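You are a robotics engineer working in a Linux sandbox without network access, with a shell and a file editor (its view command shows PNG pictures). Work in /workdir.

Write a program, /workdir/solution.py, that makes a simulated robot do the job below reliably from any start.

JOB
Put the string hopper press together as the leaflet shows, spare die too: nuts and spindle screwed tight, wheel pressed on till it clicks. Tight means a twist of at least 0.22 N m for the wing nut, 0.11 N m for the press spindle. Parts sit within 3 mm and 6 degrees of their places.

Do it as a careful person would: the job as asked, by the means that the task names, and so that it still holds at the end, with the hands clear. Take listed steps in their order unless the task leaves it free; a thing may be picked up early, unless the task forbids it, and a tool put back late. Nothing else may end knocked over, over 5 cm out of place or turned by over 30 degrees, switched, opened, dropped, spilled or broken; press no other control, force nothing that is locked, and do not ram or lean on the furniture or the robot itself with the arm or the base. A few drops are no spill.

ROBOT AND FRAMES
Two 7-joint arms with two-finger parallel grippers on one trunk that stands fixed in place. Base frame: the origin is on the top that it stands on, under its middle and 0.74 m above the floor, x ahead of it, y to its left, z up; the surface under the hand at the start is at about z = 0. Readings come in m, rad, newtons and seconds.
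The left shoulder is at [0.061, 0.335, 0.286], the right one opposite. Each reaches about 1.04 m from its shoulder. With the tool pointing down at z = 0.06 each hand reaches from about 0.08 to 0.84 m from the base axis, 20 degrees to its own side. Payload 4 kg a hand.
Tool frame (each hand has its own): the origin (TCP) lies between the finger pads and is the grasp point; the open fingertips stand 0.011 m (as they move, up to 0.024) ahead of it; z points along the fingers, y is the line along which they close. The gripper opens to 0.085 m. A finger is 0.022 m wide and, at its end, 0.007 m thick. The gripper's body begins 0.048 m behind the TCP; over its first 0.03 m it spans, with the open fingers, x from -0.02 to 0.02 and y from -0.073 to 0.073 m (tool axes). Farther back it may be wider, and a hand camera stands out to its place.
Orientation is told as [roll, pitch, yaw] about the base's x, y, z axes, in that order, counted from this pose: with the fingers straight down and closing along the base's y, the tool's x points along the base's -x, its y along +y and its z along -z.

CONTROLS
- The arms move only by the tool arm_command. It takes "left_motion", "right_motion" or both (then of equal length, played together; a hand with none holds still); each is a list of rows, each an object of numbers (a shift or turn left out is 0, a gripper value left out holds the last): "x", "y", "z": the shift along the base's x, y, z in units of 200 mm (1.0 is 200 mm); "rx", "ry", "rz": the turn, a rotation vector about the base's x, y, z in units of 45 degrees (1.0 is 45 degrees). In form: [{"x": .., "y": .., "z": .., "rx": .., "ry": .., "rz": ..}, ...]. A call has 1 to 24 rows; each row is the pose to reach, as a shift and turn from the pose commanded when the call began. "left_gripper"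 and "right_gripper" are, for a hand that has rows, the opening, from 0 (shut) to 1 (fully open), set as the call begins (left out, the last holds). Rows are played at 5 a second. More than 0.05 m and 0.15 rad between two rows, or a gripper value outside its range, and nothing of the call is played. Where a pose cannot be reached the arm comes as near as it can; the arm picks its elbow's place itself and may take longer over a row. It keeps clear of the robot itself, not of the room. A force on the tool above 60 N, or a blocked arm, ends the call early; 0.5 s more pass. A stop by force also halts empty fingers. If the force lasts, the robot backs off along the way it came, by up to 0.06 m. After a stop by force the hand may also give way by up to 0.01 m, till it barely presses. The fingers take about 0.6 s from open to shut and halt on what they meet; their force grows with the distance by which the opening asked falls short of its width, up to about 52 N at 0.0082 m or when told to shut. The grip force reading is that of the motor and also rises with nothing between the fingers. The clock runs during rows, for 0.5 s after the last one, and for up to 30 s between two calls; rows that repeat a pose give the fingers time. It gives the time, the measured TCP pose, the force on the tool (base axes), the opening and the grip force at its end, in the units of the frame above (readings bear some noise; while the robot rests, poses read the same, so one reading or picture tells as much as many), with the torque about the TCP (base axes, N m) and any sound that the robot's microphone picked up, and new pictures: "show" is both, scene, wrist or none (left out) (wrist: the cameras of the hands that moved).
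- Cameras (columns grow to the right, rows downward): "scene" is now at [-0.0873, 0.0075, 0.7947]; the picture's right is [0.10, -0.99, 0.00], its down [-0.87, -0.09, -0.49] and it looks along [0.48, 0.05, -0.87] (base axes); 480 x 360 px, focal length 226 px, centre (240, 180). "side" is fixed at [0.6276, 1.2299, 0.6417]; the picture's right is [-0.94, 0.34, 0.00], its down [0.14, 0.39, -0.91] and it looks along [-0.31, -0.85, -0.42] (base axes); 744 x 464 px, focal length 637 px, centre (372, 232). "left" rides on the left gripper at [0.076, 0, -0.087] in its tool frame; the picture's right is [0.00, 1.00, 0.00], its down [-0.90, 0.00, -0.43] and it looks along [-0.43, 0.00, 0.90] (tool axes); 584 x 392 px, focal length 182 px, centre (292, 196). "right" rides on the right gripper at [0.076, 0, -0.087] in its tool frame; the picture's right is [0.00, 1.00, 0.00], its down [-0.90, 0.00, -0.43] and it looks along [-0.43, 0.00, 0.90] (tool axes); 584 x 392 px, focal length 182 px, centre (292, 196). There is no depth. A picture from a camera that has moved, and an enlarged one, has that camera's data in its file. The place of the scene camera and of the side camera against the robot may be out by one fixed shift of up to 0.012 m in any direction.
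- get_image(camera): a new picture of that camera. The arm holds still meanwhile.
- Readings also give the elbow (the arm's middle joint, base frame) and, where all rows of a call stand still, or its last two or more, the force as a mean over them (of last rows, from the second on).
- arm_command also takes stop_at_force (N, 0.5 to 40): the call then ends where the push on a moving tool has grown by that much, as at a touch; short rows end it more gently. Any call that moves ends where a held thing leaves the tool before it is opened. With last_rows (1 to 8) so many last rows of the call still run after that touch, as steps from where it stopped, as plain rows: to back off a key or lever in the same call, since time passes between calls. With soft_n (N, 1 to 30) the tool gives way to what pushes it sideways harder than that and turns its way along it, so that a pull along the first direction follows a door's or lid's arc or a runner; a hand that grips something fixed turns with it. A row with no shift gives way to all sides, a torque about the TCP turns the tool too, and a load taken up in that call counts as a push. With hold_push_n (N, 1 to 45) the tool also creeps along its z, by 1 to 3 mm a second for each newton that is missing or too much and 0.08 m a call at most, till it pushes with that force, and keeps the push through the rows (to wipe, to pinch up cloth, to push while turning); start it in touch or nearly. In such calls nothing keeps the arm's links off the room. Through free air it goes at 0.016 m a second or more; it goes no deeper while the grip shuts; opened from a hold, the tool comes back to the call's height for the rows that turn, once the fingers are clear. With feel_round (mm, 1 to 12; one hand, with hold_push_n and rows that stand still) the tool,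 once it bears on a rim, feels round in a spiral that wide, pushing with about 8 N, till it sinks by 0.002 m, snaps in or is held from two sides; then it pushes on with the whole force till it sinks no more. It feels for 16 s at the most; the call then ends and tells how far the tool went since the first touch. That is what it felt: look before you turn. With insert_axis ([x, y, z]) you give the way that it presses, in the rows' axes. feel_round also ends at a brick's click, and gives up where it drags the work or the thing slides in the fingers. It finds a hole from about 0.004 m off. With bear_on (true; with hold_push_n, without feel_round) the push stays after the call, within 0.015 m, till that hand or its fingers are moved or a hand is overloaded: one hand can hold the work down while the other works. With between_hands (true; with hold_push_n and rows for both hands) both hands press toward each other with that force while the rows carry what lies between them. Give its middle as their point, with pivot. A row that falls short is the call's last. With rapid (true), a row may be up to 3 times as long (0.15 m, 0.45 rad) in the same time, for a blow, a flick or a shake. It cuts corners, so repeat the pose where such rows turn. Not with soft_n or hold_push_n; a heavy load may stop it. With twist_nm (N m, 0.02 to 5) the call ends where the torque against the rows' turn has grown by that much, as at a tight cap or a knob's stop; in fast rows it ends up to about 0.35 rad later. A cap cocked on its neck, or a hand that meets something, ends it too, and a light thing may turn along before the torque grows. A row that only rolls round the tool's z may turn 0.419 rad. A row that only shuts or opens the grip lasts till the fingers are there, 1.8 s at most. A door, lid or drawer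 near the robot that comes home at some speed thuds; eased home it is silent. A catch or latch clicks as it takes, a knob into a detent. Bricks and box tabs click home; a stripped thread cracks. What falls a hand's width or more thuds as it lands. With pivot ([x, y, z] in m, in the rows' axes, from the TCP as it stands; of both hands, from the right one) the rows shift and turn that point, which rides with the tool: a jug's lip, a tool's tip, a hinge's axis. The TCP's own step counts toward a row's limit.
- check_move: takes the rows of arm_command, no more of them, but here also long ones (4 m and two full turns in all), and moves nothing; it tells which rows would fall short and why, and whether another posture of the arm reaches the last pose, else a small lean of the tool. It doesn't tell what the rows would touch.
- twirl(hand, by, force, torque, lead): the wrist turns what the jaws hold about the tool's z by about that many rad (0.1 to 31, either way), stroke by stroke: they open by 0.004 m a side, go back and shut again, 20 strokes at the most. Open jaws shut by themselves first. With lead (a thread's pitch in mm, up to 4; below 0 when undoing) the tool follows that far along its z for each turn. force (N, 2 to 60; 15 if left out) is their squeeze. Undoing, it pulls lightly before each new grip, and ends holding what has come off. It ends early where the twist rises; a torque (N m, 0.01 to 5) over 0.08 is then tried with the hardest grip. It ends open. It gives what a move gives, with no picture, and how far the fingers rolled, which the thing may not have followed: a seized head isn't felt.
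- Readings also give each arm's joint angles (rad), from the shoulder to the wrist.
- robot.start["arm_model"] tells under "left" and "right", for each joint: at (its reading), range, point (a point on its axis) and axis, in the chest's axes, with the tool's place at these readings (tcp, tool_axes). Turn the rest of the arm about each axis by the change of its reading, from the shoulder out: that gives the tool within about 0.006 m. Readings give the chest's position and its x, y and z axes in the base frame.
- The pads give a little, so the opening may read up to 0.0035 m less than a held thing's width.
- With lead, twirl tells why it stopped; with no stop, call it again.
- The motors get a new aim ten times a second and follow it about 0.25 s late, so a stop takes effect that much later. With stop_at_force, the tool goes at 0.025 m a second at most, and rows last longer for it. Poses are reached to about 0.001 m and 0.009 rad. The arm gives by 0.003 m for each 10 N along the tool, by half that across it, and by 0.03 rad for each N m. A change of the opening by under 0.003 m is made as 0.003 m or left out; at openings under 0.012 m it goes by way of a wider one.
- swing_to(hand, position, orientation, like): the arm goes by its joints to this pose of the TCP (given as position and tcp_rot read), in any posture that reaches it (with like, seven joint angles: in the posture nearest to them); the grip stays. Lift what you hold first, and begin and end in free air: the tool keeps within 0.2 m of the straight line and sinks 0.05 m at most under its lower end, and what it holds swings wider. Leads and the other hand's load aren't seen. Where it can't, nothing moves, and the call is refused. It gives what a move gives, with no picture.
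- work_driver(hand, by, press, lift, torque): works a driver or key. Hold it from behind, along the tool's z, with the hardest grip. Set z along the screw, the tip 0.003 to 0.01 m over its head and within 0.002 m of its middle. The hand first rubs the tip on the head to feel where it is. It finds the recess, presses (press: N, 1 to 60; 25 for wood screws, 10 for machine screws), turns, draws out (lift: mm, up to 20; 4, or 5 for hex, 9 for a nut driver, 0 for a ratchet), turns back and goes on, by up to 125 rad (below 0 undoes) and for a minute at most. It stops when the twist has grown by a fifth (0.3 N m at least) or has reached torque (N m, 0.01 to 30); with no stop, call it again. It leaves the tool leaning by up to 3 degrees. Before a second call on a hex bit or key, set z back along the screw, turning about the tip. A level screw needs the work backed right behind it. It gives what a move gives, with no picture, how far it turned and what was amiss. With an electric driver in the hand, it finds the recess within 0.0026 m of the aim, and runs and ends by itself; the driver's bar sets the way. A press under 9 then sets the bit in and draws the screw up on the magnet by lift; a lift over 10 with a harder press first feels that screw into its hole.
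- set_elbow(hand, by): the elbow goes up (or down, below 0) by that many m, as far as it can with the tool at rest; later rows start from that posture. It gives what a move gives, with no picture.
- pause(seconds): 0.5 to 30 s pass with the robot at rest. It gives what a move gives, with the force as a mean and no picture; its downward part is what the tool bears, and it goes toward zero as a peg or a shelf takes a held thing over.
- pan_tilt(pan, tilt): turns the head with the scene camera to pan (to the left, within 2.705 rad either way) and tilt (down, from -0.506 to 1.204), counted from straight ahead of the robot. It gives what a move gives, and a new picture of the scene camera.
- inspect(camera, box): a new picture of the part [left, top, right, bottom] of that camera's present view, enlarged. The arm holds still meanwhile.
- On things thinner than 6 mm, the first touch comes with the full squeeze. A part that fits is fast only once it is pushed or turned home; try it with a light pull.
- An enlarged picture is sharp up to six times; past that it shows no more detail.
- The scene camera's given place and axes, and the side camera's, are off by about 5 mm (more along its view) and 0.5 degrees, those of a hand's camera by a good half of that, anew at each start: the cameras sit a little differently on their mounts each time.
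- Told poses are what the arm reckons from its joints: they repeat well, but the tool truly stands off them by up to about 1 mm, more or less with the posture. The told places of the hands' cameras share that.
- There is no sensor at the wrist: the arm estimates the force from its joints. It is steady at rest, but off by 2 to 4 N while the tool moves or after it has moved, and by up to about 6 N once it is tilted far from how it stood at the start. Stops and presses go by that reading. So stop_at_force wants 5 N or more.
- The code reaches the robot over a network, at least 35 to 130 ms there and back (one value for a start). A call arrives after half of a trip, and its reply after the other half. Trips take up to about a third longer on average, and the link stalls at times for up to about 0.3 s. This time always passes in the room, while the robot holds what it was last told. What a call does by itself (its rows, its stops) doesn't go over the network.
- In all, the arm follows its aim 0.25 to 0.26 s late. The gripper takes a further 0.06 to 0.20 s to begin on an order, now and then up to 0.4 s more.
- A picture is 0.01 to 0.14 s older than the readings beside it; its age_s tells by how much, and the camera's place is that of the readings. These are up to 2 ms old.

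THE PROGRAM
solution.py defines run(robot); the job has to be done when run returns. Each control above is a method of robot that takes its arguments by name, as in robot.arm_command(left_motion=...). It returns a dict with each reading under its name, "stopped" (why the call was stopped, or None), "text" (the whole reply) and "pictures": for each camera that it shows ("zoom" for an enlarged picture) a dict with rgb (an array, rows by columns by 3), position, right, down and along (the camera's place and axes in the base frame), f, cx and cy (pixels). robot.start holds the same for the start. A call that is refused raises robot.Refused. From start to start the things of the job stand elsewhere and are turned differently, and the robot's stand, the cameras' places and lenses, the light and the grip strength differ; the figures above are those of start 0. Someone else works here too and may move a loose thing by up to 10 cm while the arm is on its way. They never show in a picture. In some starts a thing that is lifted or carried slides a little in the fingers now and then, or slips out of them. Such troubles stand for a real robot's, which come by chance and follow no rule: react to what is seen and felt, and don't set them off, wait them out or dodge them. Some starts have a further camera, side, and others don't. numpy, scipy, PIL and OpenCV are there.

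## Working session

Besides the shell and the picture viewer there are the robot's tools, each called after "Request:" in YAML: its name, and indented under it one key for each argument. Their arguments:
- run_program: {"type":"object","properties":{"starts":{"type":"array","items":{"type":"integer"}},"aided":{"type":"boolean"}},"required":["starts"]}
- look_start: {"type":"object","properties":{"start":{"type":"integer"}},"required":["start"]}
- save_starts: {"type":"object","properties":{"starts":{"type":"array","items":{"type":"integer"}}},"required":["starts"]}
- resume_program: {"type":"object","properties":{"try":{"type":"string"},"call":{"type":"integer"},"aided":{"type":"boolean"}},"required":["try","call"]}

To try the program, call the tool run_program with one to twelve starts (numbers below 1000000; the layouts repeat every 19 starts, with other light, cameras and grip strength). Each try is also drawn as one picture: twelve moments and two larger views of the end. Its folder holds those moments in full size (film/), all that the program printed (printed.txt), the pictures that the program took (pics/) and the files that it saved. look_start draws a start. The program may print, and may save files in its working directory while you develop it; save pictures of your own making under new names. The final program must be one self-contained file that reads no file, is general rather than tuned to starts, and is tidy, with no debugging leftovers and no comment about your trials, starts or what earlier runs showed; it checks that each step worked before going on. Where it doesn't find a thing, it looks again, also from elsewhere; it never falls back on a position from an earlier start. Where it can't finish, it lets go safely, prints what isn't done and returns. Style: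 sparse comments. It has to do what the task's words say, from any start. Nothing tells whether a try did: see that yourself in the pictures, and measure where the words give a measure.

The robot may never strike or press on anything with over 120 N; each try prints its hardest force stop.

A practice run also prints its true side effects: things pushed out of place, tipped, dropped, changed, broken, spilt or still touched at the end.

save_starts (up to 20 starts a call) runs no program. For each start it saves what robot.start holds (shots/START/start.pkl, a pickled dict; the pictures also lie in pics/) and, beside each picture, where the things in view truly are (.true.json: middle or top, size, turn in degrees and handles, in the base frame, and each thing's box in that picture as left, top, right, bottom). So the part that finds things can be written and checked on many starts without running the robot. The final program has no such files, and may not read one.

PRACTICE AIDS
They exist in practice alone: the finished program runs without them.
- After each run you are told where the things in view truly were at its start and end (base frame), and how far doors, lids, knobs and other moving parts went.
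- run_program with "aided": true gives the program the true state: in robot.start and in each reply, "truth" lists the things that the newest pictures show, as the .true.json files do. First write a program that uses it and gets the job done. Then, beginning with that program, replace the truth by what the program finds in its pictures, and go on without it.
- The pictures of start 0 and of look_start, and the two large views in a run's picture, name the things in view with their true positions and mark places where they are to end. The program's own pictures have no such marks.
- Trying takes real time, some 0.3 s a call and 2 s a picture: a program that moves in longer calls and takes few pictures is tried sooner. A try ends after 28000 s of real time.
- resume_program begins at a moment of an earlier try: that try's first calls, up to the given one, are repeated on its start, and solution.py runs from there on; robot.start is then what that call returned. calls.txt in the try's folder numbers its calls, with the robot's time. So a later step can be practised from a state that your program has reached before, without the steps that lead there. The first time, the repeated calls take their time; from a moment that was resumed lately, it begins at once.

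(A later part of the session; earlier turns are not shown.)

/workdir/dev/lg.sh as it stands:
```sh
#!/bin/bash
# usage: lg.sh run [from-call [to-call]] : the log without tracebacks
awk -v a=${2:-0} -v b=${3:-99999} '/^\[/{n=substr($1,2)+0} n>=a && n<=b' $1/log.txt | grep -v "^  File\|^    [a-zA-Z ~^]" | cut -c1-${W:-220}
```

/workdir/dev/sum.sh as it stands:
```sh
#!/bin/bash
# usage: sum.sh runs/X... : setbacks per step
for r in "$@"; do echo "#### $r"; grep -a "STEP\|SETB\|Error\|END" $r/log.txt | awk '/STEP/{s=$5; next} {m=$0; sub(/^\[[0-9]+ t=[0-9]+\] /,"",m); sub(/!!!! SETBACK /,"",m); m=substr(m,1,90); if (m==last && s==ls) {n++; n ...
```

Request:
run_program:
  starts: [47,48,49,50,51,52,53,54,55,56]

```text
start 47: the program ran to its end; ended at 1346 s after 679 calls; force stops 0; side effects: none; picture: runs/038_start47/film.png
truly, at the start (base frame, m): press stand middle [0.324, 0.016, 0.101], turned -95.0 degrees; steel catch dish middle [0.485, 0.438, 0.018], turned -93.0 degrees; short spacer middle [0.092, 0.215, 0.02], turned 81.0 degrees; long spacer middle [0.167, 0.401, 0.05], turned -150.0 degrees; short spacer middle [0.25, 0.454, 0.03], turned 12.0 degrees; long spacer middle [0.211, 0.178, 0.05], turned 163.0 degrees; barrel bracket middle [0.423, -0.269, 0.028], turned -90.0 degrees; brass noodle die middle [0.161, 0.303, 0.019], turned -136.0 degrees; copper star die middle [0.29, 0.356, 0.019], turned -90.0 degrees; brass barrel middle [0.377, 0.302, 0.041], turned -90.0 degrees; wooden piston middle [0.335, 0.193, 0.036], turned 8.0 degrees; top bridge middle [0.333, -0.269, 0.03], turned -90.0 degrees; wing nut middle [0.148, -0.335, 0.019], turned -156.0 degrees; wing nut middle [0.092, -0.112, 0.009], turned 53.0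 degrees; press spindle middle [0.151, 0.09, 0.025], turned 112.0 degrees; black hand wheel middle [0.251, -0.224, 0.019], turned 71.0 degrees
truly, at the end (base frame, m): press stand middle [0.324, 0.016, 0.101], turned -95.0 degrees; steel catch dish middle [0.354, 0.013, 0.038], turned -166.0 degrees; short spacer middle [0.347, -0.066, 0.048], turned -8.0 degrees; long spacer middle [0.347, -0.066, 0.12], turned 80.0 degrees; short spacer middle [0.36, 0.093, 0.048], turned -121.0 degrees; long spacer middle [0.36, 0.093, 0.12], turned 125.0 degrees; barrel bracket middle [0.354, 0.013, 0.074], turned -95.0 degrees; brass noodle die middle [0.355, 0.013, 0.077], turned -152.0 degrees; copper star die middle [0.278, 0.08, 0.037], turned -175.0 degrees; brass barrel middle [0.355, 0.013, 0.103], turned 175.0 degrees; wooden piston middle [0.355, 0.013, 0.124], turned -46.0 degrees; top bridge middle [0.354, 0.014, 0.168], turned -95.0 degrees; wing nut middle [0.313, 0.055, 0.037], turned 45.0 degrees; wing nut middle [0.322, 0.062, 0.051], turned 155.0 degrees; press spindle middle [0.173, 0.099, 0.025], turned 22.0 degrees; black hand wheel middle [0.251, -0.224, 0.019], turned 71.0 degrees
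Stopped: the wing nut is not where it was put. Not done: wing nut, wing nut, press spindle, hand wheel.

start 48: the program ran to its end; ended at 1265 s after 637 calls; force stops 0; side effects: none; picture: runs/038_start48/film.png
truly, at the start (base frame, m): press stand middle [0.36, 0.065, 0.101], turned -90.0 degrees; steel catch dish middle [0.512, 0.493, 0.02], turned -169.0 degrees; short spacer middle [0.155, 0.435, 0.01], turned -91.0 degrees; long spacer middle [0.266, 0.247, 0.05], turned 134.0 degrees; short spacer middle [0.163, 0.04, 0.01], turned 98.0 degrees; long spacer middle [0.169, 0.094, 0.04], turned -63.0 degrees; barrel bracket middle [0.475, -0.225, 0.028], turned -90.0 degrees; brass noodle die middle [0.284, 0.493, 0.019], turned -85.0 degrees; copper star die middle [0.345, 0.4, 0.019], turned -90.0 degrees; brass barrel middle [0.393, 0.328, 0.041], turned 89.0 degrees; wooden piston middle [0.484, 0.234, 0.036], turned -46.0 degrees; top bridge middle [0.385, -0.225, 0.03], turned -90.0 degrees; wing nut middle [0.208, -0.122, 0.019], turned -113.0 degrees; wing nut middle [0.234, -0.251, 0.019], turned -166.0 degrees; press spindle middle [0.22, -0.022, 0.025], turned 156.0 degrees; black hand wheel middle [0.156, -0.248, 0.009], turned 65.0 degrees
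truly, at the end (base frame, m): press stand middle [0.36, 0.065, 0.101], turned -90.0 degrees; steel catch dish middle [0.389, 0.065, 0.038], turned -98.0 degrees; short spacer middle [0.39, 0.146, 0.048], turned 178.0 degrees; long spacer middle [0.39, -0.015, 0.12], turned 59.0 degrees; short spacer middle [0.389, -0.015, 0.048], turned 33.0 degrees; long spacer middle [0.39, 0.145, 0.12], turned -73.0 degrees; barrel bracket middle [0.39, 0.065, 0.074], turned -90.0 degrees; brass noodle die middle [0.39, 0.065, 0.077], turned -79.0 degrees; copper star die middle [0.31, 0.124, 0.037], turned -100.0 degrees; brass barrel middle [0.39, 0.065, 0.103], turned 24.0 degrees; wooden piston middle [0.39, 0.064, 0.124], turned -86.0 degrees; top bridge middle [0.389, 0.065, 0.168], turned -90.0 degrees; wing nut middle [0.39, -0.015, 0.187], turned -59.0 degrees; wing nut middle [0.39, 0.145, 0.187], turned 90.0 degrees; press spindle middle [0.389, 0.065, 0.184], turned 167.0 degrees; black hand wheel middle [0.389, 0.065, 0.213], turned 82.0 degrees

start 49: the program ran to its end; ended at 487 s after 324 calls; force stops 0; side effects: none; picture: runs/038_start49/film.png
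truly, at the start (base frame, m): press stand middle [0.392, -0.194, 0.101], turned -13.0 degrees; steel catch dish middle [0.505, 0.167, 0.02], turned 163.0 degrees; short spacer middle [0.253, 0.139, 0.03], turned -132.0 degrees; long spacer middle [0.291, 0.299, 0.05], turned 11.0 degrees; short spacer middle [0.157, -0.015, 0.02], turned -36.0 degrees; long spacer middle [0.202, -0.174, 0.05], turned -38.0 degrees; barrel bracket middle [0.475, -0.425, 0.028], turned -90.0 degrees; brass noodle die middle [0.173, 0.167, 0.015], turned -145.0 degrees; copper star die middle [0.386, 0.179, 0.019], turned 176.0 degrees; brass barrel middle [0.36, 0.382, 0.025], turned 0.0 degrees; wooden piston middle [0.442, 0.053, 0.036], turned 47.0 degrees; top bridge middle [0.385, -0.425, 0.03], turned -90.0 degrees; wing nut middle [0.256, -0.411, 0.019], turned 11.0 degrees; wing nut middle [0.148, -0.232, 0.009], turned -157.0 degrees; press spindle middle [0.214, -0.467, 0.025], turned -176.0 degrees; black hand wheel middle [0.176, -0.322, 0.016], turned -103.0 degrees
truly, at the end (base frame, m): press stand middle [0.392, -0.194, 0.101], turned -13.0 degrees; steel catch dish middle [0.399, -0.164, 0.038], turned 157.0 degrees; short spacer middle [0.478, -0.182, 0.048], turned -77.0 degrees; long spacer middle [0.291, 0.299, 0.05], turned 11.0 degrees; short spacer middle [0.321, -0.148, 0.048], turned -16.0 degrees; long spacer middle [0.202, -0.174, 0.05], turned -38.0 degrees; barrel bracket middle [0.399, -0.165, 0.074], turned -13.0 degrees; brass noodle die middle [0.399, -0.165, 0.077], turned 102.0 degrees; copper star die middle [0.323, -0.23, 0.037], turned 93.0 degrees; brass barrel middle [0.399, -0.165, 0.103], turned -132.0 degrees; wooden piston middle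 [0.398, -0.165, 0.124], turned 25.0 degrees; top bridge middle [0.385, -0.425, 0.03], turned -90.0 degrees; wing nut middle [0.256, -0.411, 0.019], turned 11.0 degrees; wing nut middle [0.148, -0.232, 0.009], turned -157.0 degrees; press spindle middle [0.214, -0.467, 0.025], turned -176.0 degrees; black hand wheel middle [0.176, -0.322, 0.016], turned -103.0 degrees
Stopped: the long spacer is not where it was seen. Not done: long spacer, long spacer, top bridge, wing nut, wing nut, press spindle, hand wheel.

start 50: the program ran to its end; ended at 1281 s after 637 calls; force stops 0; side effects: none; picture: runs/038_start50/film.png
truly, at the start (base frame, m): press stand middle [0.36, -0.035, 0.101], turned -90.0 degrees; steel catch dish middle [0.375, 0.42, 0.017], turned -144.0 degrees; short spacer middle [0.207, 0.246, 0.03], turned -170.0 degrees; long spacer middle [0.234, -0.08, 0.05], turned -52.0 degrees; short spacer middle [0.223, -0.002, 0.03], turned 138.0 degrees; long spacer middle [0.179, 0.086, 0.04], turned -125.0 degrees; barrel bracket middle [0.475, -0.325, 0.028], turned -90.0 degrees; brass noodle die middle [0.232, 0.383, 0.019], turned 47.0 degrees; copper star die middle [0.371, 0.247, 0.019], turned 78.0 degrees; brass barrel middle [0.484, 0.252, 0.041], turned 108.0 degrees; wooden piston middle [0.438, 0.148, 0.036], turned 35.0 degrees; top bridge middle [0.385, -0.325, 0.03], turned -90.0 degrees; wing nut middle [0.15, 0.034, 0.009], turned -178.0 degrees; wing nut middle [0.233, -0.169, 0.019], turned 71.0 degrees; press spindle middle [0.306, -0.341, 0.025], turned 76.0 degrees; black hand wheel middle [0.161, -0.156, 0.009], turned -125.0 degrees
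truly, at the end (base frame, m): press stand middle [0.36, -0.034, 0.101], turned -90.0 degrees; steel catch dish middle [0.391, -0.033, 0.038], turned 2.0 degrees; short spacer middle [0.39, 0.046, 0.048], turned 63.0 degrees; long spacer middle [0.391, -0.115, 0.12], turned -112.0 degrees; short spacer middle [0.39, -0.114, 0.048], turned 112.0 degrees; long spacer middle [0.391, 0.046, 0.12], turned -153.0 degrees; barrel bracket middle [0.391, -0.034, 0.074], turned -90.0 degrees; brass noodle die middle [0.39, -0.034, 0.077], turned -3.0 degrees; copper star die middle [0.31, 0.026, 0.037], turned 52.0 degrees; brass barrel middle [0.39, -0.034, 0.103], turned 72.0 degrees; wooden piston middle [0.39, -0.033, 0.124], turned 11.0 degrees; top bridge middle [0.391, -0.034, 0.168], turned -90.0 degrees; wing nut middle [0.39, -0.114, 0.187], turned 137.0 degrees; wing nut middle [0.39, 0.046, 0.187], turned 83.0 degrees; press spindle middle [0.391, -0.034, 0.184], turned 93.0 degrees; black hand wheel middle [0.391, -0.034, 0.213], turned -93.0 degrees

start 51: the program ran to its end; ended at 1291 s after 738 calls; force stops 1, the hardest at 60 N; side effects: none; picture: runs/038_start51/film.png
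truly, at the start (base frame, m): press stand middle [0.319, 0.067, 0.101], turned -159.0 degrees; steel catch dish middle [0.536, 0.436, 0.019], turned 177.0 degrees; short spacer middle [0.172, 0.312, 0.02], turned 90.0 degrees; long spacer middle [0.287, 0.288, 0.05], turned -173.0 degrees; short spacer middle [0.258, 0.214, 0.03], turned 178.0 degrees; long spacer middle [0.146, 0.062, 0.04], turned 173.0 degrees; barrel bracket middle [0.475, -0.225, 0.028], turned -90.0 degrees; brass noodle die middle [0.156, 0.402, 0.009], turned -123.0 degrees; copper star die middle [0.378, 0.388, 0.019], turned 151.0 degrees; brass barrel middle [0.465, 0.325, 0.041], turned -90.0 degrees; wooden piston middle [0.376, 0.258, 0.036], turned 122.0 degrees; top bridge middle [0.385, -0.225, 0.03], turned -90.0 degrees; wing nut middle [0.242, -0.21, 0.019], turned 18.0 degrees; wing nut middle [0.29, -0.094, 0.019], turned 56.0 degrees; press spindle middle [0.25, -0.259, 0.025], turned 33.0 degrees; black hand wheel middle [0.171, -0.142, 0.015], turned 21.0 degrees
truly, at the end (base frame, m): press stand middle [0.319, 0.067, 0.101], turned -159.0 degrees; steel catch dish middle [0.329, 0.039, 0.038], turned 127.0 degrees; short spacer middle [0.255, 0.011, 0.048], turned 125.0 degrees; long spacer middle [0.255, 0.011, 0.12], turned -152.0 degrees; short spacer middle [0.404, 0.067, 0.048], turned 149.0 degrees; long spacer middle [0.405, 0.068, 0.12], turned -101.0 degrees; barrel bracket middle [0.329, 0.039, 0.074], turned 20.0 degrees; brass noodle die middle [0.328, 0.039, 0.077], turned -104.0 degrees; copper star die middle [0.358, 0.136, 0.037], turned 126.0 degrees; brass barrel middle [0.328, 0.038, 0.103], turned -140.0 degrees; wooden piston middle [0.329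, 0.038, 0.124], turned 77.0 degrees; top bridge middle [0.33, 0.039, 0.168], turned 21.0 degrees; wing nut middle [0.255, 0.011, 0.187], turned 44.0 degrees; wing nut middle [0.404, 0.068, 0.187], turned 44.0 degrees; press spindle middle [0.226, -0.242, 0.025], turned 132.0 degrees; black hand wheel middle [0.171, -0.142, 0.015], turned 21.0 degrees
Stopped: the press spindle is not where it was seen. Not done: press spindle, hand wheel.

start 52: the program ran to its end; ended at 852 s after 518 calls; force stops 0; side effects: none; picture: runs/038_start52/film.png
truly, at the start (base frame, m): press stand middle [0.36, -0.035, 0.101], turned -90.0 degrees; steel catch dish middle [0.467, 0.385, 0.02], turned 67.0 degrees; short spacer middle [0.152, 0.035, 0.01], turned 85.0 degrees; long spacer middle [0.246, 0.297, 0.05], turned 160.0 degrees; short spacer middle [0.246, -0.207, 0.03], turned -4.0 degrees; long spacer middle [0.221, -0.095, 0.05], turned -32.0 degrees; barrel bracket middle [0.475, -0.325, 0.028], turned -90.0 degrees; brass noodle die middle [0.17, 0.314, 0.015], turned 164.0 degrees; copper star die middle [0.33, 0.409, 0.018], turned -63.0 degrees; brass barrel middle [0.465, 0.225, 0.041], turned -90.0 degrees; wooden piston middle [0.353, 0.183, 0.036], turned 105.0 degrees; top bridge middle [0.385, -0.325, 0.03], turned -90.0 degrees; wing nut middle [0.196, -0.212, 0.019], turned -180.0 degrees; wing nut middle [0.282, -0.28, 0.019], turned 30.0 degrees; press spindle middle [0.186, -0.125, 0.015], turned 97.0 degrees; black hand wheel middle [0.258, -0.404, 0.019], turned -158.0 degrees
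truly, at the end (base frame, m): press stand middle [0.36, -0.035, 0.101], turned -90.0 degrees; steel catch dish middle [0.391, -0.034, 0.038], turned 5.0 degrees; short spacer middle [0.39, -0.115, 0.048], turned 17.0 degrees; long spacer middle [0.389, 0.045, 0.12], turned 105.0 degrees; short spacer middle [0.39, 0.045, 0.048], turned -37.0 degrees; long spacer middle [0.39, -0.115, 0.12], turned -97.0 degrees; barrel bracket middle [0.389, -0.035, 0.074], turned -90.0 degrees; brass noodle die middle [0.39, -0.035, 0.077], turned -167.0 degrees; copper star die middle [0.309, 0.025, 0.037], turned -92.0 degrees; brass barrel middle [0.389, -0.035, 0.103], turned -85.0 degrees; wooden piston middle [0.39, -0.036, 0.124], turned 71.0 degrees; top bridge middle [0.39, -0.034, 0.168], turned -90.0 degrees; wing nut middle [0.179, -0.321, 0.009], turned 62.0 degrees; wing nut middle [0.39, 0.045, 0.187], turned 48.0 degrees; press spindle middle [0.186, -0.125, 0.015], turned 97.0 degrees; black hand wheel middle [0.258, -0.404, 0.019], turned -158.0 degrees
Stopped: the wing nut cannot be taken where it lies. Not done: wing nut, press spindle, hand wheel.

start 53: the program ran to its end; ended at 1266 s after 679 calls; force stops 0; side effects: none; picture: runs/038_start53/film.png
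truly, at the start (base frame, m): press stand middle [0.36, -0.085, 0.101], turned -90.0 degrees; steel catch dish middle [0.335, 0.366, 0.018], turned 65.0 degrees; short spacer middle [0.145, -0.003, 0.02], turned 154.0 degrees; long spacer middle [0.267, 0.201, 0.05], turned 140.0 degrees; short spacer middle [0.173, 0.254, 0.02], turned -173.0 degrees; long spacer middle [0.285, 0.116, 0.05], turned -172.0 degrees; barrel bracket middle [0.475, -0.375, 0.028], turned -90.0 degrees; brass noodle die middle [0.209, 0.065, 0.019], turned 10.0 degrees; copper star die middle [0.513, 0.263, 0.019], turned 110.0 degrees; brass barrel middle [0.42, 0.173, 0.041], turned 17.0 degrees; wooden piston middle [0.451, 0.07, 0.036], turned 87.0 degrees; top bridge middle [0.385, -0.375, 0.03], turned -90.0 degrees; wing nut middle [0.199, -0.189, 0.019], turned 14.0 degrees; wing nut middle [0.171, -0.312, 0.009], turned -55.0 degrees; press spindle middle [0.23, -0.032, 0.025], turned -36.0 degrees; black hand wheel middle [0.259, -0.316, 0.019], turned -93.0 degrees
truly, at the end (base frame, m): press stand middle [0.36, -0.085, 0.101], turned -90.0 degrees; steel catch dish middle [0.389, -0.084, 0.038], turned -20.0 degrees; short spacer middle [0.39, -0.004, 0.048], turned -91.0 degrees; long spacer middle [0.39, -0.165, 0.12], turned 87.0 degrees; short spacer middle [0.391, -0.165, 0.048], turned -108.0 degrees; long spacer middle [0.391, -0.004, 0.12], turned 159.0 degrees; barrel bracket middle [0.391, -0.085, 0.074], turned -90.0 degrees; brass noodle die middle [0.39, -0.085, 0.077], turned -45.0 degrees; copper star die middle [0.31, -0.024, 0.037], turned 147.0 degrees; brass barrel middle [0.39, -0.085, 0.103], turned -10.0 degrees; wooden piston middle [0.39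, -0.085, 0.124], turned 47.0 degrees; top bridge middle [0.39, -0.085, 0.168], turned -90.0 degrees; wing nut middle [0.39, -0.005, 0.187], turned 70.0 degrees; wing nut middle [0.39, -0.165, 0.187], turned 31.0 degrees; press spindle middle [0.39, -0.085, 0.184], turned -5.0 degrees; black hand wheel middle [0.39, -0.085, 0.213], turned -8.0 degrees

start 54: the program ran to its end; ended at 525 s after 357 calls; force stops 0; side effects: none; picture: runs/038_start54/film.png
truly, at the start (base frame, m): press stand middle [0.375, 0.062, 0.101], turned 93.0 degrees; steel catch dish middle [0.542, 0.373, 0.018], turned 125.0 degrees; short spacer middle [0.193, 0.392, 0.03], turned 98.0 degrees; long spacer middle [0.301, 0.345, 0.05], turned 83.0 degrees; short spacer middle [0.239, 0.027, 0.03], turned -127.0 degrees; long spacer middle [0.155, 0.345, 0.04], turned -45.0 degrees; barrel bracket middle [0.475, -0.225, 0.028], turned -90.0 degrees; brass noodle die middle [0.206, 0.486, 0.019], turned 20.0 degrees; copper star die middle [0.512, 0.52, 0.015], turned 102.0 degrees; brass barrel middle [0.382, 0.328, 0.041], turned 97.0 degrees; wooden piston middle [0.339, 0.237, 0.036], turned -110.0 degrees; top bridge middle [0.385, -0.225, 0.03], turned -90.0 degrees; wing nut middle [0.273, -0.327, 0.019], turned 172.0 degrees; wing nut middle [0.14, 0.006, 0.009], turned -86.0 degrees; press spindle middle [0.277, -0.277, 0.025], turned 34.0 degrees; black hand wheel middle [0.144, -0.107, 0.009], turned -53.0 degrees
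truly, at the end (base frame, m): press stand middle [0.375, 0.062, 0.101], turned 93.0 degrees; steel catch dish middle [0.345, 0.06, 0.038], turned 118.0 degrees; short spacer middle [0.341, 0.141, 0.048], turned 111.0 degrees; long spacer middle [0.349, -0.02, 0.12], turned -9.0 degrees; short spacer middle [0.349, -0.02, 0.048], turned -146.0 degrees; long spacer middle [0.34, 0.14, 0.12], turned -123.0 degrees; barrel bracket middle [0.345, 0.06, 0.074], turned -87.0 degrees; brass noodle die middle [0.345, 0.06, 0.077], turned 24.0 degrees; copper star die middle [0.428, 0.005, 0.037], turned 23.0 degrees; brass barrel middle [0.345, 0.059, 0.103], turned 49.0 degrees; wooden piston middle [0.345, 0.059, 0.124], turned -118.0 degrees; top bridge middle [0.401, -0.225, 0.03], turned -92.0 degrees; wing nut middle [0.273, -0.327, 0.019], turned 172.0 degrees; wing nut middle [0.14, 0.006, 0.009], turned -86.0 degrees; press spindle middle [0.277, -0.277, 0.025], turned 34.0 degrees; black hand wheel middle [0.144, -0.107, 0.009], turned -53.0 degrees
Stopped: the top bridge cannot be taken where it lies. Not done: top bridge, wing nut, wing nut, press spindle, hand wheel.

start 55: the program ran to its end; ended at 1262 s after 635 calls; force stops 0; side effects: none; picture: runs/038_start55/film.png
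truly, at the start (base frame, m): press stand middle [0.358, 0.065, 0.101], turned -180.0 degrees; steel catch dish middle [0.51, 0.431, 0.02], turned 117.0 degrees; short spacer middle [0.311, 0.493, 0.03], turned 90.0 degrees; long spacer middle [0.146, 0.203, 0.04], turned -135.0 degrees; short spacer middle [0.215, 0.399, 0.03], turned 82.0 degrees; long spacer middle [0.286, 0.212, 0.05], turned -2.0 degrees; barrel bracket middle [0.475, -0.225, 0.028], turned -90.0 degrees; brass noodle die middle [0.231, 0.478, 0.019], turned -162.0 degrees; copper star die middle [0.352, 0.348, 0.019], turned 47.0 degrees; brass barrel middle [0.375, 0.493, 0.041], turned -33.0 degrees; wooden piston middle [0.397, 0.225, 0.036], turned -5.0 degrees; top bridge middle [0.385, -0.225, 0.03], turned -90.0 degrees; wing nut middle [0.161, -0.255, 0.009], turned -6.0 degrees; wing nut middle [0.166, -0.132, 0.009], turned -148.0 degrees; press spindle middle [0.238, -0.061, 0.025], turned -10.0 degrees; black hand wheel middle [0.26, -0.235, 0.019], turned 135.0 degrees
truly, at the end (base frame, m): press stand middle [0.358, 0.065, 0.101], turned -180.0 degrees; steel catch dish middle [0.358, 0.035, 0.038], turned 67.0 degrees; short spacer middle [0.279, 0.035, 0.048], turned 22.0 degrees; long spacer middle [0.278, 0.035, 0.12], turned -156.0 degrees; short spacer middle [0.439, 0.035, 0.048], turned -33.0 degrees; long spacer middle [0.437, 0.035, 0.12], turned -16.0 degrees; barrel bracket middle [0.358, 0.034, 0.074], turned 0.0 degrees; brass noodle die middle [0.357, 0.034, 0.077], turned -162.0 degrees; copper star die middle [0.419, 0.116, 0.037], turned 57.0 degrees; brass barrel middle [0.358, 0.034, 0.103], turned -128.0 degrees; wooden piston middle [0.358, 0.035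, 0.124], turned -40.0 degrees; top bridge middle [0.358, 0.035, 0.168], turned 0.0 degrees; wing nut middle [0.278, 0.035, 0.187], turned 160.0 degrees; wing nut middle [0.438, 0.035, 0.187], turned -27.0 degrees; press spindle middle [0.358, 0.035, 0.184], turned 77.0 degrees; black hand wheel middle [0.358, 0.035, 0.213], turned 167.0 degrees

start 56: the program ran to its end; ended at 833 s after 496 calls; force stops 0; side effects: none; picture: runs/038_start56/film.png
truly, at the start (base frame, m): press stand middle [0.282, -0.046, 0.101], turned 173.0 degrees; steel catch dish middle [0.415, 0.375, 0.02], turned 11.0 degrees; short spacer middle [0.167, 0.113, 0.03], turned 158.0 degrees; long spacer middle [0.117, 0.225, 0.04], turned -45.0 degrees; short spacer middle [0.254, 0.231, 0.03], turned -92.0 degrees; long spacer middle [0.124, -0.01, 0.04], turned -97.0 degrees; barrel bracket middle [0.425, -0.275, 0.028], turned -90.0 degrees; brass noodle die middle [0.162, 0.357, 0.019], turned 118.0 degrees; copper star die middle [0.285, 0.328, 0.019], turned 27.0 degrees; brass barrel middle [0.446, 0.274, 0.041], turned -5.0 degrees; wooden piston middle [0.402, 0.178, 0.036], turned 167.0 degrees; top bridge middle [0.335, -0.275, 0.03], turned -90.0 degrees; wing nut middle [0.147, -0.287, 0.019], turned -107.0 degrees; wing nut middle [0.189, -0.204, 0.019], turned -27.0 degrees; press spindle middle [0.125, -0.192, 0.015], turned -35.0 degrees; black hand wheel middle [0.27, -0.225, 0.019], turned -16.0 degrees
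truly, at the end (base frame, m): press stand middle [0.282, -0.046, 0.101], turned 173.0 degrees; steel catch dish middle [0.278, -0.075, 0.038], turned -23.0 degrees; short spacer middle [0.358, -0.085, 0.048], turned -153.0 degrees; long spacer middle [0.199, -0.066, 0.12], turned -35.0 degrees; short spacer middle [0.199, -0.066, 0.048], turned -137.0 degrees; long spacer middle [0.358, -0.085, 0.12], turned -83.0 degrees; barrel bracket middle [0.278, -0.075, 0.074], turned -7.0 degrees; brass noodle die middle [0.277, -0.075, 0.077], turned 118.0 degrees; copper star die middle [0.347, -0.003, 0.037], turned -31.0 degrees; brass barrel middle [0.277, -0.074, 0.103], turned -5.0 degrees; wooden piston middle [0.277, -0.075, 0.124], turned 116.0 degrees; top bridge middle [0.278, -0.076, 0.168], turned -7.0 degrees; wing nut middle [0.146, -0.29, 0.018], turned -107.0 degrees; wing nut middle [0.358, -0.085, 0.187], turned -53.0 degrees; press spindle middle [0.125, -0.192, 0.015], turned -35.0 degrees; black hand wheel middle [0.27, -0.225, 0.019], turned -16.0 degrees
Stopped: the wing nut cannot be taken where it lies. Not done: wing nut, press spindle, hand wheel.
```

```bash
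cd /workdir; dev/sum.sh runs/038_*
```

```text
#### runs/038_start47
  [100 step 2 the press stand is not where it was seen
  [124 step 2 the short spacer does not sit in its place
  [210 step 6 the barrel is not where it was seen
  [362 step 11 the wing nut does not sit in its place
  [384 step 11 the wing nut needs another grip as it now lies
  [398 step 11 the wing nut was not caught by the fingers
  [420 step 11 swing_to was refused: it found no way there; nothing moved
  [433 step 11 the wing nut does not go down into its place
  [457 step 11 swing_to was refused: it found no way there; nothing moved
  [475 step 11 the wing nut does not sit in its place
  [487 step 11 the wing nut is not where it was seen
  [504 step 11 swing_to was refused: it found no way there; nothing moved
     x2
  [542 step 11 the wing nut does not go down into its place
     x5
  [677 step 11 the wing nut is not where it was put
  [679 step 11 END
#### runs/038_start48
  [125 step 3 swing_to was refused: it found no way there; nothing moved
  [568 step 13 swing_to was refused: it found no way there; nothing moved
  [637 step 14 END
#### runs/038_start49
  [193 step 6 swing_to was refused: it found no way there; nothing moved
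  [232 step 8 the long spacer is not where it was seen
     x12
  [324 step 8 END
#### runs/038_start50
  [102 step 2 the short spacer does not sit in its place
  [421 step 12 the wing nut needs another grip as it now lies
  [427 step 12 stopped in row 1 (right hand): the force on the tool changed by as much as was asked; the 
  [438 step 12 swing_to was refused: it found no way there; nothing moved
     x2
  [550 step 13 the press spindle is not where it was seen
  [565 step 13 swing_to was refused: it found no way there; nothing moved
  [637 step 14 END
#### runs/038_start51
  [73 step 1 swing_to was refused: it found no way there; nothing moved
  [427 step 12 the wing nut was not caught by the fingers
  [577 step 13 the press spindle is not where it was seen
     x12
  [738 step 13 END
#### runs/038_start52
  [40 step 0 the star die is not where it was seen
     x3
  [328 step 11 the wing nut is not where it was seen
  [462 step 12 the wing nut is not where it was seen
  [467 step 12 the wing nut cannot be taken where it lies
     x11
  [518 step 12 END
#### runs/038_start53
  [49 step 0 the star die slipped out of the fingers
  [462 step 12 swing_to was refused: it found no way there; nothing moved
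  [595 step 13 the press spindle is not where it was seen
  [679 step 14 END
#### runs/038_start54
  [185 step 6 the barrel is not where it was seen
  [299 step 10 the top bridge slipped out of the fingers
  [306 step 10 the top bridge cannot be taken where it lies
     x11
  [357 step 10 END
#### runs/038_start55
  [310 step 11 swing_to was refused: it found no way there; nothing moved
     x2
  [447 step 12 the wing nut needs another grip as it now lies
  [567 step 13 swing_to was refused: it found no way there; nothing moved
  [635 step 14 END
#### runs/038_start56
  [115 step 3 the short spacer slipped out of the fingers
  [203 step 6 swing_to was refused: it found no way there; nothing moved
  [440 step 12 the wing nut needs another grip as it now lies
  [441 step 12 the wing nut cannot be taken where it lies
     x11
  [496 step 12 END
```

```bash
cd /workdir; W=200 dev/lg.sh runs/038_start49 222 248; echo; W=200 dev/lg.sh runs/038_start49 0 34 | grep -a found
```

```text
[222 t=360] sight_stand press stand [222, 221] score 0.52 n 1048 d [ 0.3 -0.4 -0.3] r [ 0.   0.  -0.2] at [ 392.1 -195.   103.7] tilt 0.0
[222 t=360] bring barrel [221] score 0.00 n 0 d [0. 0. 0.] r [0. 0. 0.] at [ 397.9 -165.8  102.8] tilt 0.0
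[223 t=361]     arm_c l [-0.3 -1.3 -0.1  0.3 -0.2 -0.5]  -> [ 398.1 -159.3  202.9] F [-0.4  1.6 -2.1] T [-23.  -5. -34.] o 50.1 ff 36.5 j7 -1.489  
[224 t=362]     arm_c l [ 0.6  0.9 -0.  -0.2 -0.1 -0. ]  -> [ 399.2 -157.4  203. ] F [ 1.4  2.3 -1.5] T [-24.  20. -38.] o 50.1 ff 36.0 j7 -1.471  
[225 t=365]     arm_c l [ -0.   -0.  -47.3   0.    0.    0. ] {'stop_at_force': 10} -> [ 398.6 -157.9  155.7] F [ 1.9  0.2 -0.8] T [-16.  41. -35.] o 50.1 ff 37.2 j7 -1.363  
[226 t=366]     arm_c l [0 0 0 0 0 0] {'left_gripper': 0.719} -> [ 398.6 -157.9  155.7] F [ 2.1  1.  -0.1] T [  2.  46. -39.] o 60.8 ff 0.1 j7 -1.365  
[227 t=369]     arm_c l [ 3.4 29.7 52.   0.   0.   0. ] {'stop_at_force': 12} -> [ 402.4 -128.5  207.5] F [ 1.   1.3 -1.4] T [-15.  28. -11.] o 60.8 ff 0.1 j7 -1.421  
[228 t=369] upright piston score 0.78 n 233 d [0.  1.2 0.8] foot 88.9 yaw 82 tilt 1.3
[228 t=369] ==== STEP 8 long spacer
[228 t=369] plan long spacer cpu 1.2 from [495.3 626.9  11.2] to mat [469.8 245.7  10. ] left 4.73 w 80 z [-1.0, 0.0, -0.0] at [11.1 -0.  40. ]
[229 t=371]     arm_c l [0 0 0 0 0 0] {'left_gripper': 1.0} -> [ 402.4 -128.5  207.3] F [ 1.   1.2 -1.5] T [-13.  28. -11.] o 84.8 ff 0.1 j7 -1.421  
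[230 t=374]     swing l   -> [454.9 525.9 200.8] F [ 0.   2.5 -1.4] T [-46. -12. -25.] o 84.8 ff 0.1 j7 -1.873  
[231 t=376]     swing l   -> [495.  613.1  80.9] F [1.2 0.7 0.3] T [-26.  20. -13.] o 84.8 ff 0.1 j7 -2.079  
[232 t=376] sight_loose long spacer [232] score 0.18 n 256 d [-2.3  1.4  0.2] r [-10.5   0.    0.6] at [493.  628.3  11.4] tilt 90.0
[232 t=376] !!!! SETBACK the long spacer is not where it was seen
[233 t=377]     arm_c l [0 0 0 0 0 0] {'left_gripper': 1.0} -> [495.5 613.4  81.2] F [1.8 1.6 0.3] T [-39.  31. -15.] o 84.8 ff 0.1 j7 -2.086  
[234 t=379]     swing l   -> [445.3 576.5 296.8] F [ 0.6  2.  -0.1] T [-27.   7. -26.] o 84.8 ff 0.1 j7 -2.028  
[236 t=381]     swing l   -> [452.1 651.4 295.8] F [-1.1  1.4 -0.4] T [-31.  -9.  -9.] o 84.8 ff 0.1 j7 -2.316  
[237 t=381] find_parts [] [235, 237] cpu 0
[237 t=381] ==== STEP 8 long spacer
[237 t=381] plan long spacer cpu 1.1 from [495.3 626.9  11.2] to mat [469.8 245.7  10. ] left 5.93 w 80 z [-1.0, 0.0, -0.0] at [11.1 -0.  40. ]
[238 t=384]     arm_c l [0 0 0 0 0 0] {'left_gripper': 1.0} -> [451.1 650.8 296.7] F [-0.7  1.5  0.1] T [-37.  -4.  -9.] o 84.8 ff 0.1 j7 -2.314  
[239 t=386]     swing l   -> [494.6 613.8  80.3] F [ 1.1  2.8 -2. ] T [-59.  11.   8.] o 84.8 ff 0.1 j7 -2.084  
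[240 t=386] sight_loose long spacer [240] score 0.18 n 237 d [-1.4  2.  -0.2] r [-10.5   0.1  -0.3] at [493.9 628.9  11. ] tilt 90.0
[240 t=386] !!!! SETBACK the long spacer is not where it was seen
[241 t=387]     arm_c l [0 0 0 0 0 0] {'left_gripper': 1.0} -> [494.6 613.7  81.1] F [ 0.9  2.7 -2. ] T [-59.  10.   8.] o 84.8 ff 0.0 j7 -2.082  
[242 t=389]     swing l   -> [444.1 577.  296.1] F [ 1.5  1.2 -2.3] T [-30.  31. -13.] o 84.8 ff 0.0 j7 -2.028  
[244 t=391]     swing l   -> [451.2 651.7 296.5] F [-0.1  1.4 -0.8] T [-33.  10.   1.] o 84.8 ff 0.0 j7 -2.321  
[245 t=391] find_parts [] [243, 245] cpu 0
[245 t=391] ==== STEP 8 long spacer
[245 t=391] plan long spacer cpu 1.1 from [495.3 626.9  11.2] to mat [469.8 245.7  10. ] left 7.43 w 80 z [-1.0, 0.0, -0.0] at [11.1 -0.  40. ]
[246 t=393]     arm_c l [0 0 0 0 0 0] {'left_gripper': 1.0} -> [451.2 651.4 296.5] F [-0.1  1.5 -0.7] T [-33.  11.   0.] o 84.8 ff 0.0 j7 -2.321  
[247 t=395]     swing l   -> [495.  613.4  80.3] F [0.  3.4 0.6] T [-69.   2.   0.] o 84.8 ff 0.0 j7 -2.087  
[248 t=395] sight_loose long spacer [248] score 0.20 n 214 d [ 0.2  2.1 -0.3] r [-10.5   0.2  -1.1] at [495.5 629.   10.9] tilt 90.0
[248 t=395] !!!! SETBACK the long spacer is not where it was seen

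  found      piston 0.71 [441.7  52.7  36. ] tilt 0 
  found      star die 0.65 [385.4 178.7  18.5] tilt 0 
  found      catch dish 0.65 [504.3 166.6  19.2] tilt 0 
  found      noodle die 0.63 [172.6 166.9  14.3] tilt 14 
  found      barrel 0.62 [359.8 381.8  24.8] tilt 90 
  found      long spacer 0.61 [495.3 626.9  11.2] tilt 80 
  found      hand wheel 0.59 [ 175.7 -320.2   14.8] tilt 14 
  found      short spacer 0.57 [252.6 139.   29.8] tilt 0 
  found      long spacer 0.56 [518.  626.2  11.4] tilt 100 
  found      wing nut 0.55 [ 255.3 -409.7   18.7] tilt 90 
  found      short spacer 0.50 [157.4 -13.2  20.3] tilt 0 
  found      long spacer 0.50 [290.9 299.   50. ] tilt 0 
  found      long spacer 0.49 [ 201.2 -172.3   49.8] tilt 0 
  found      wing nut 0.49 [ 146.9 -229.4    8.7] tilt 90 
  found      top bridge 0.48 [ 383.9 -424.5   30. ] tilt 0 
  found      barrel bracket 0.47 [ 474.  -425.2   27.9] tilt 0 
  found      long spacer 0.39 [251.2 597.6  11. ] tilt 90 
  found      press spindle 0.38 [ 213.9 -466.3   24.9] tilt 90
```

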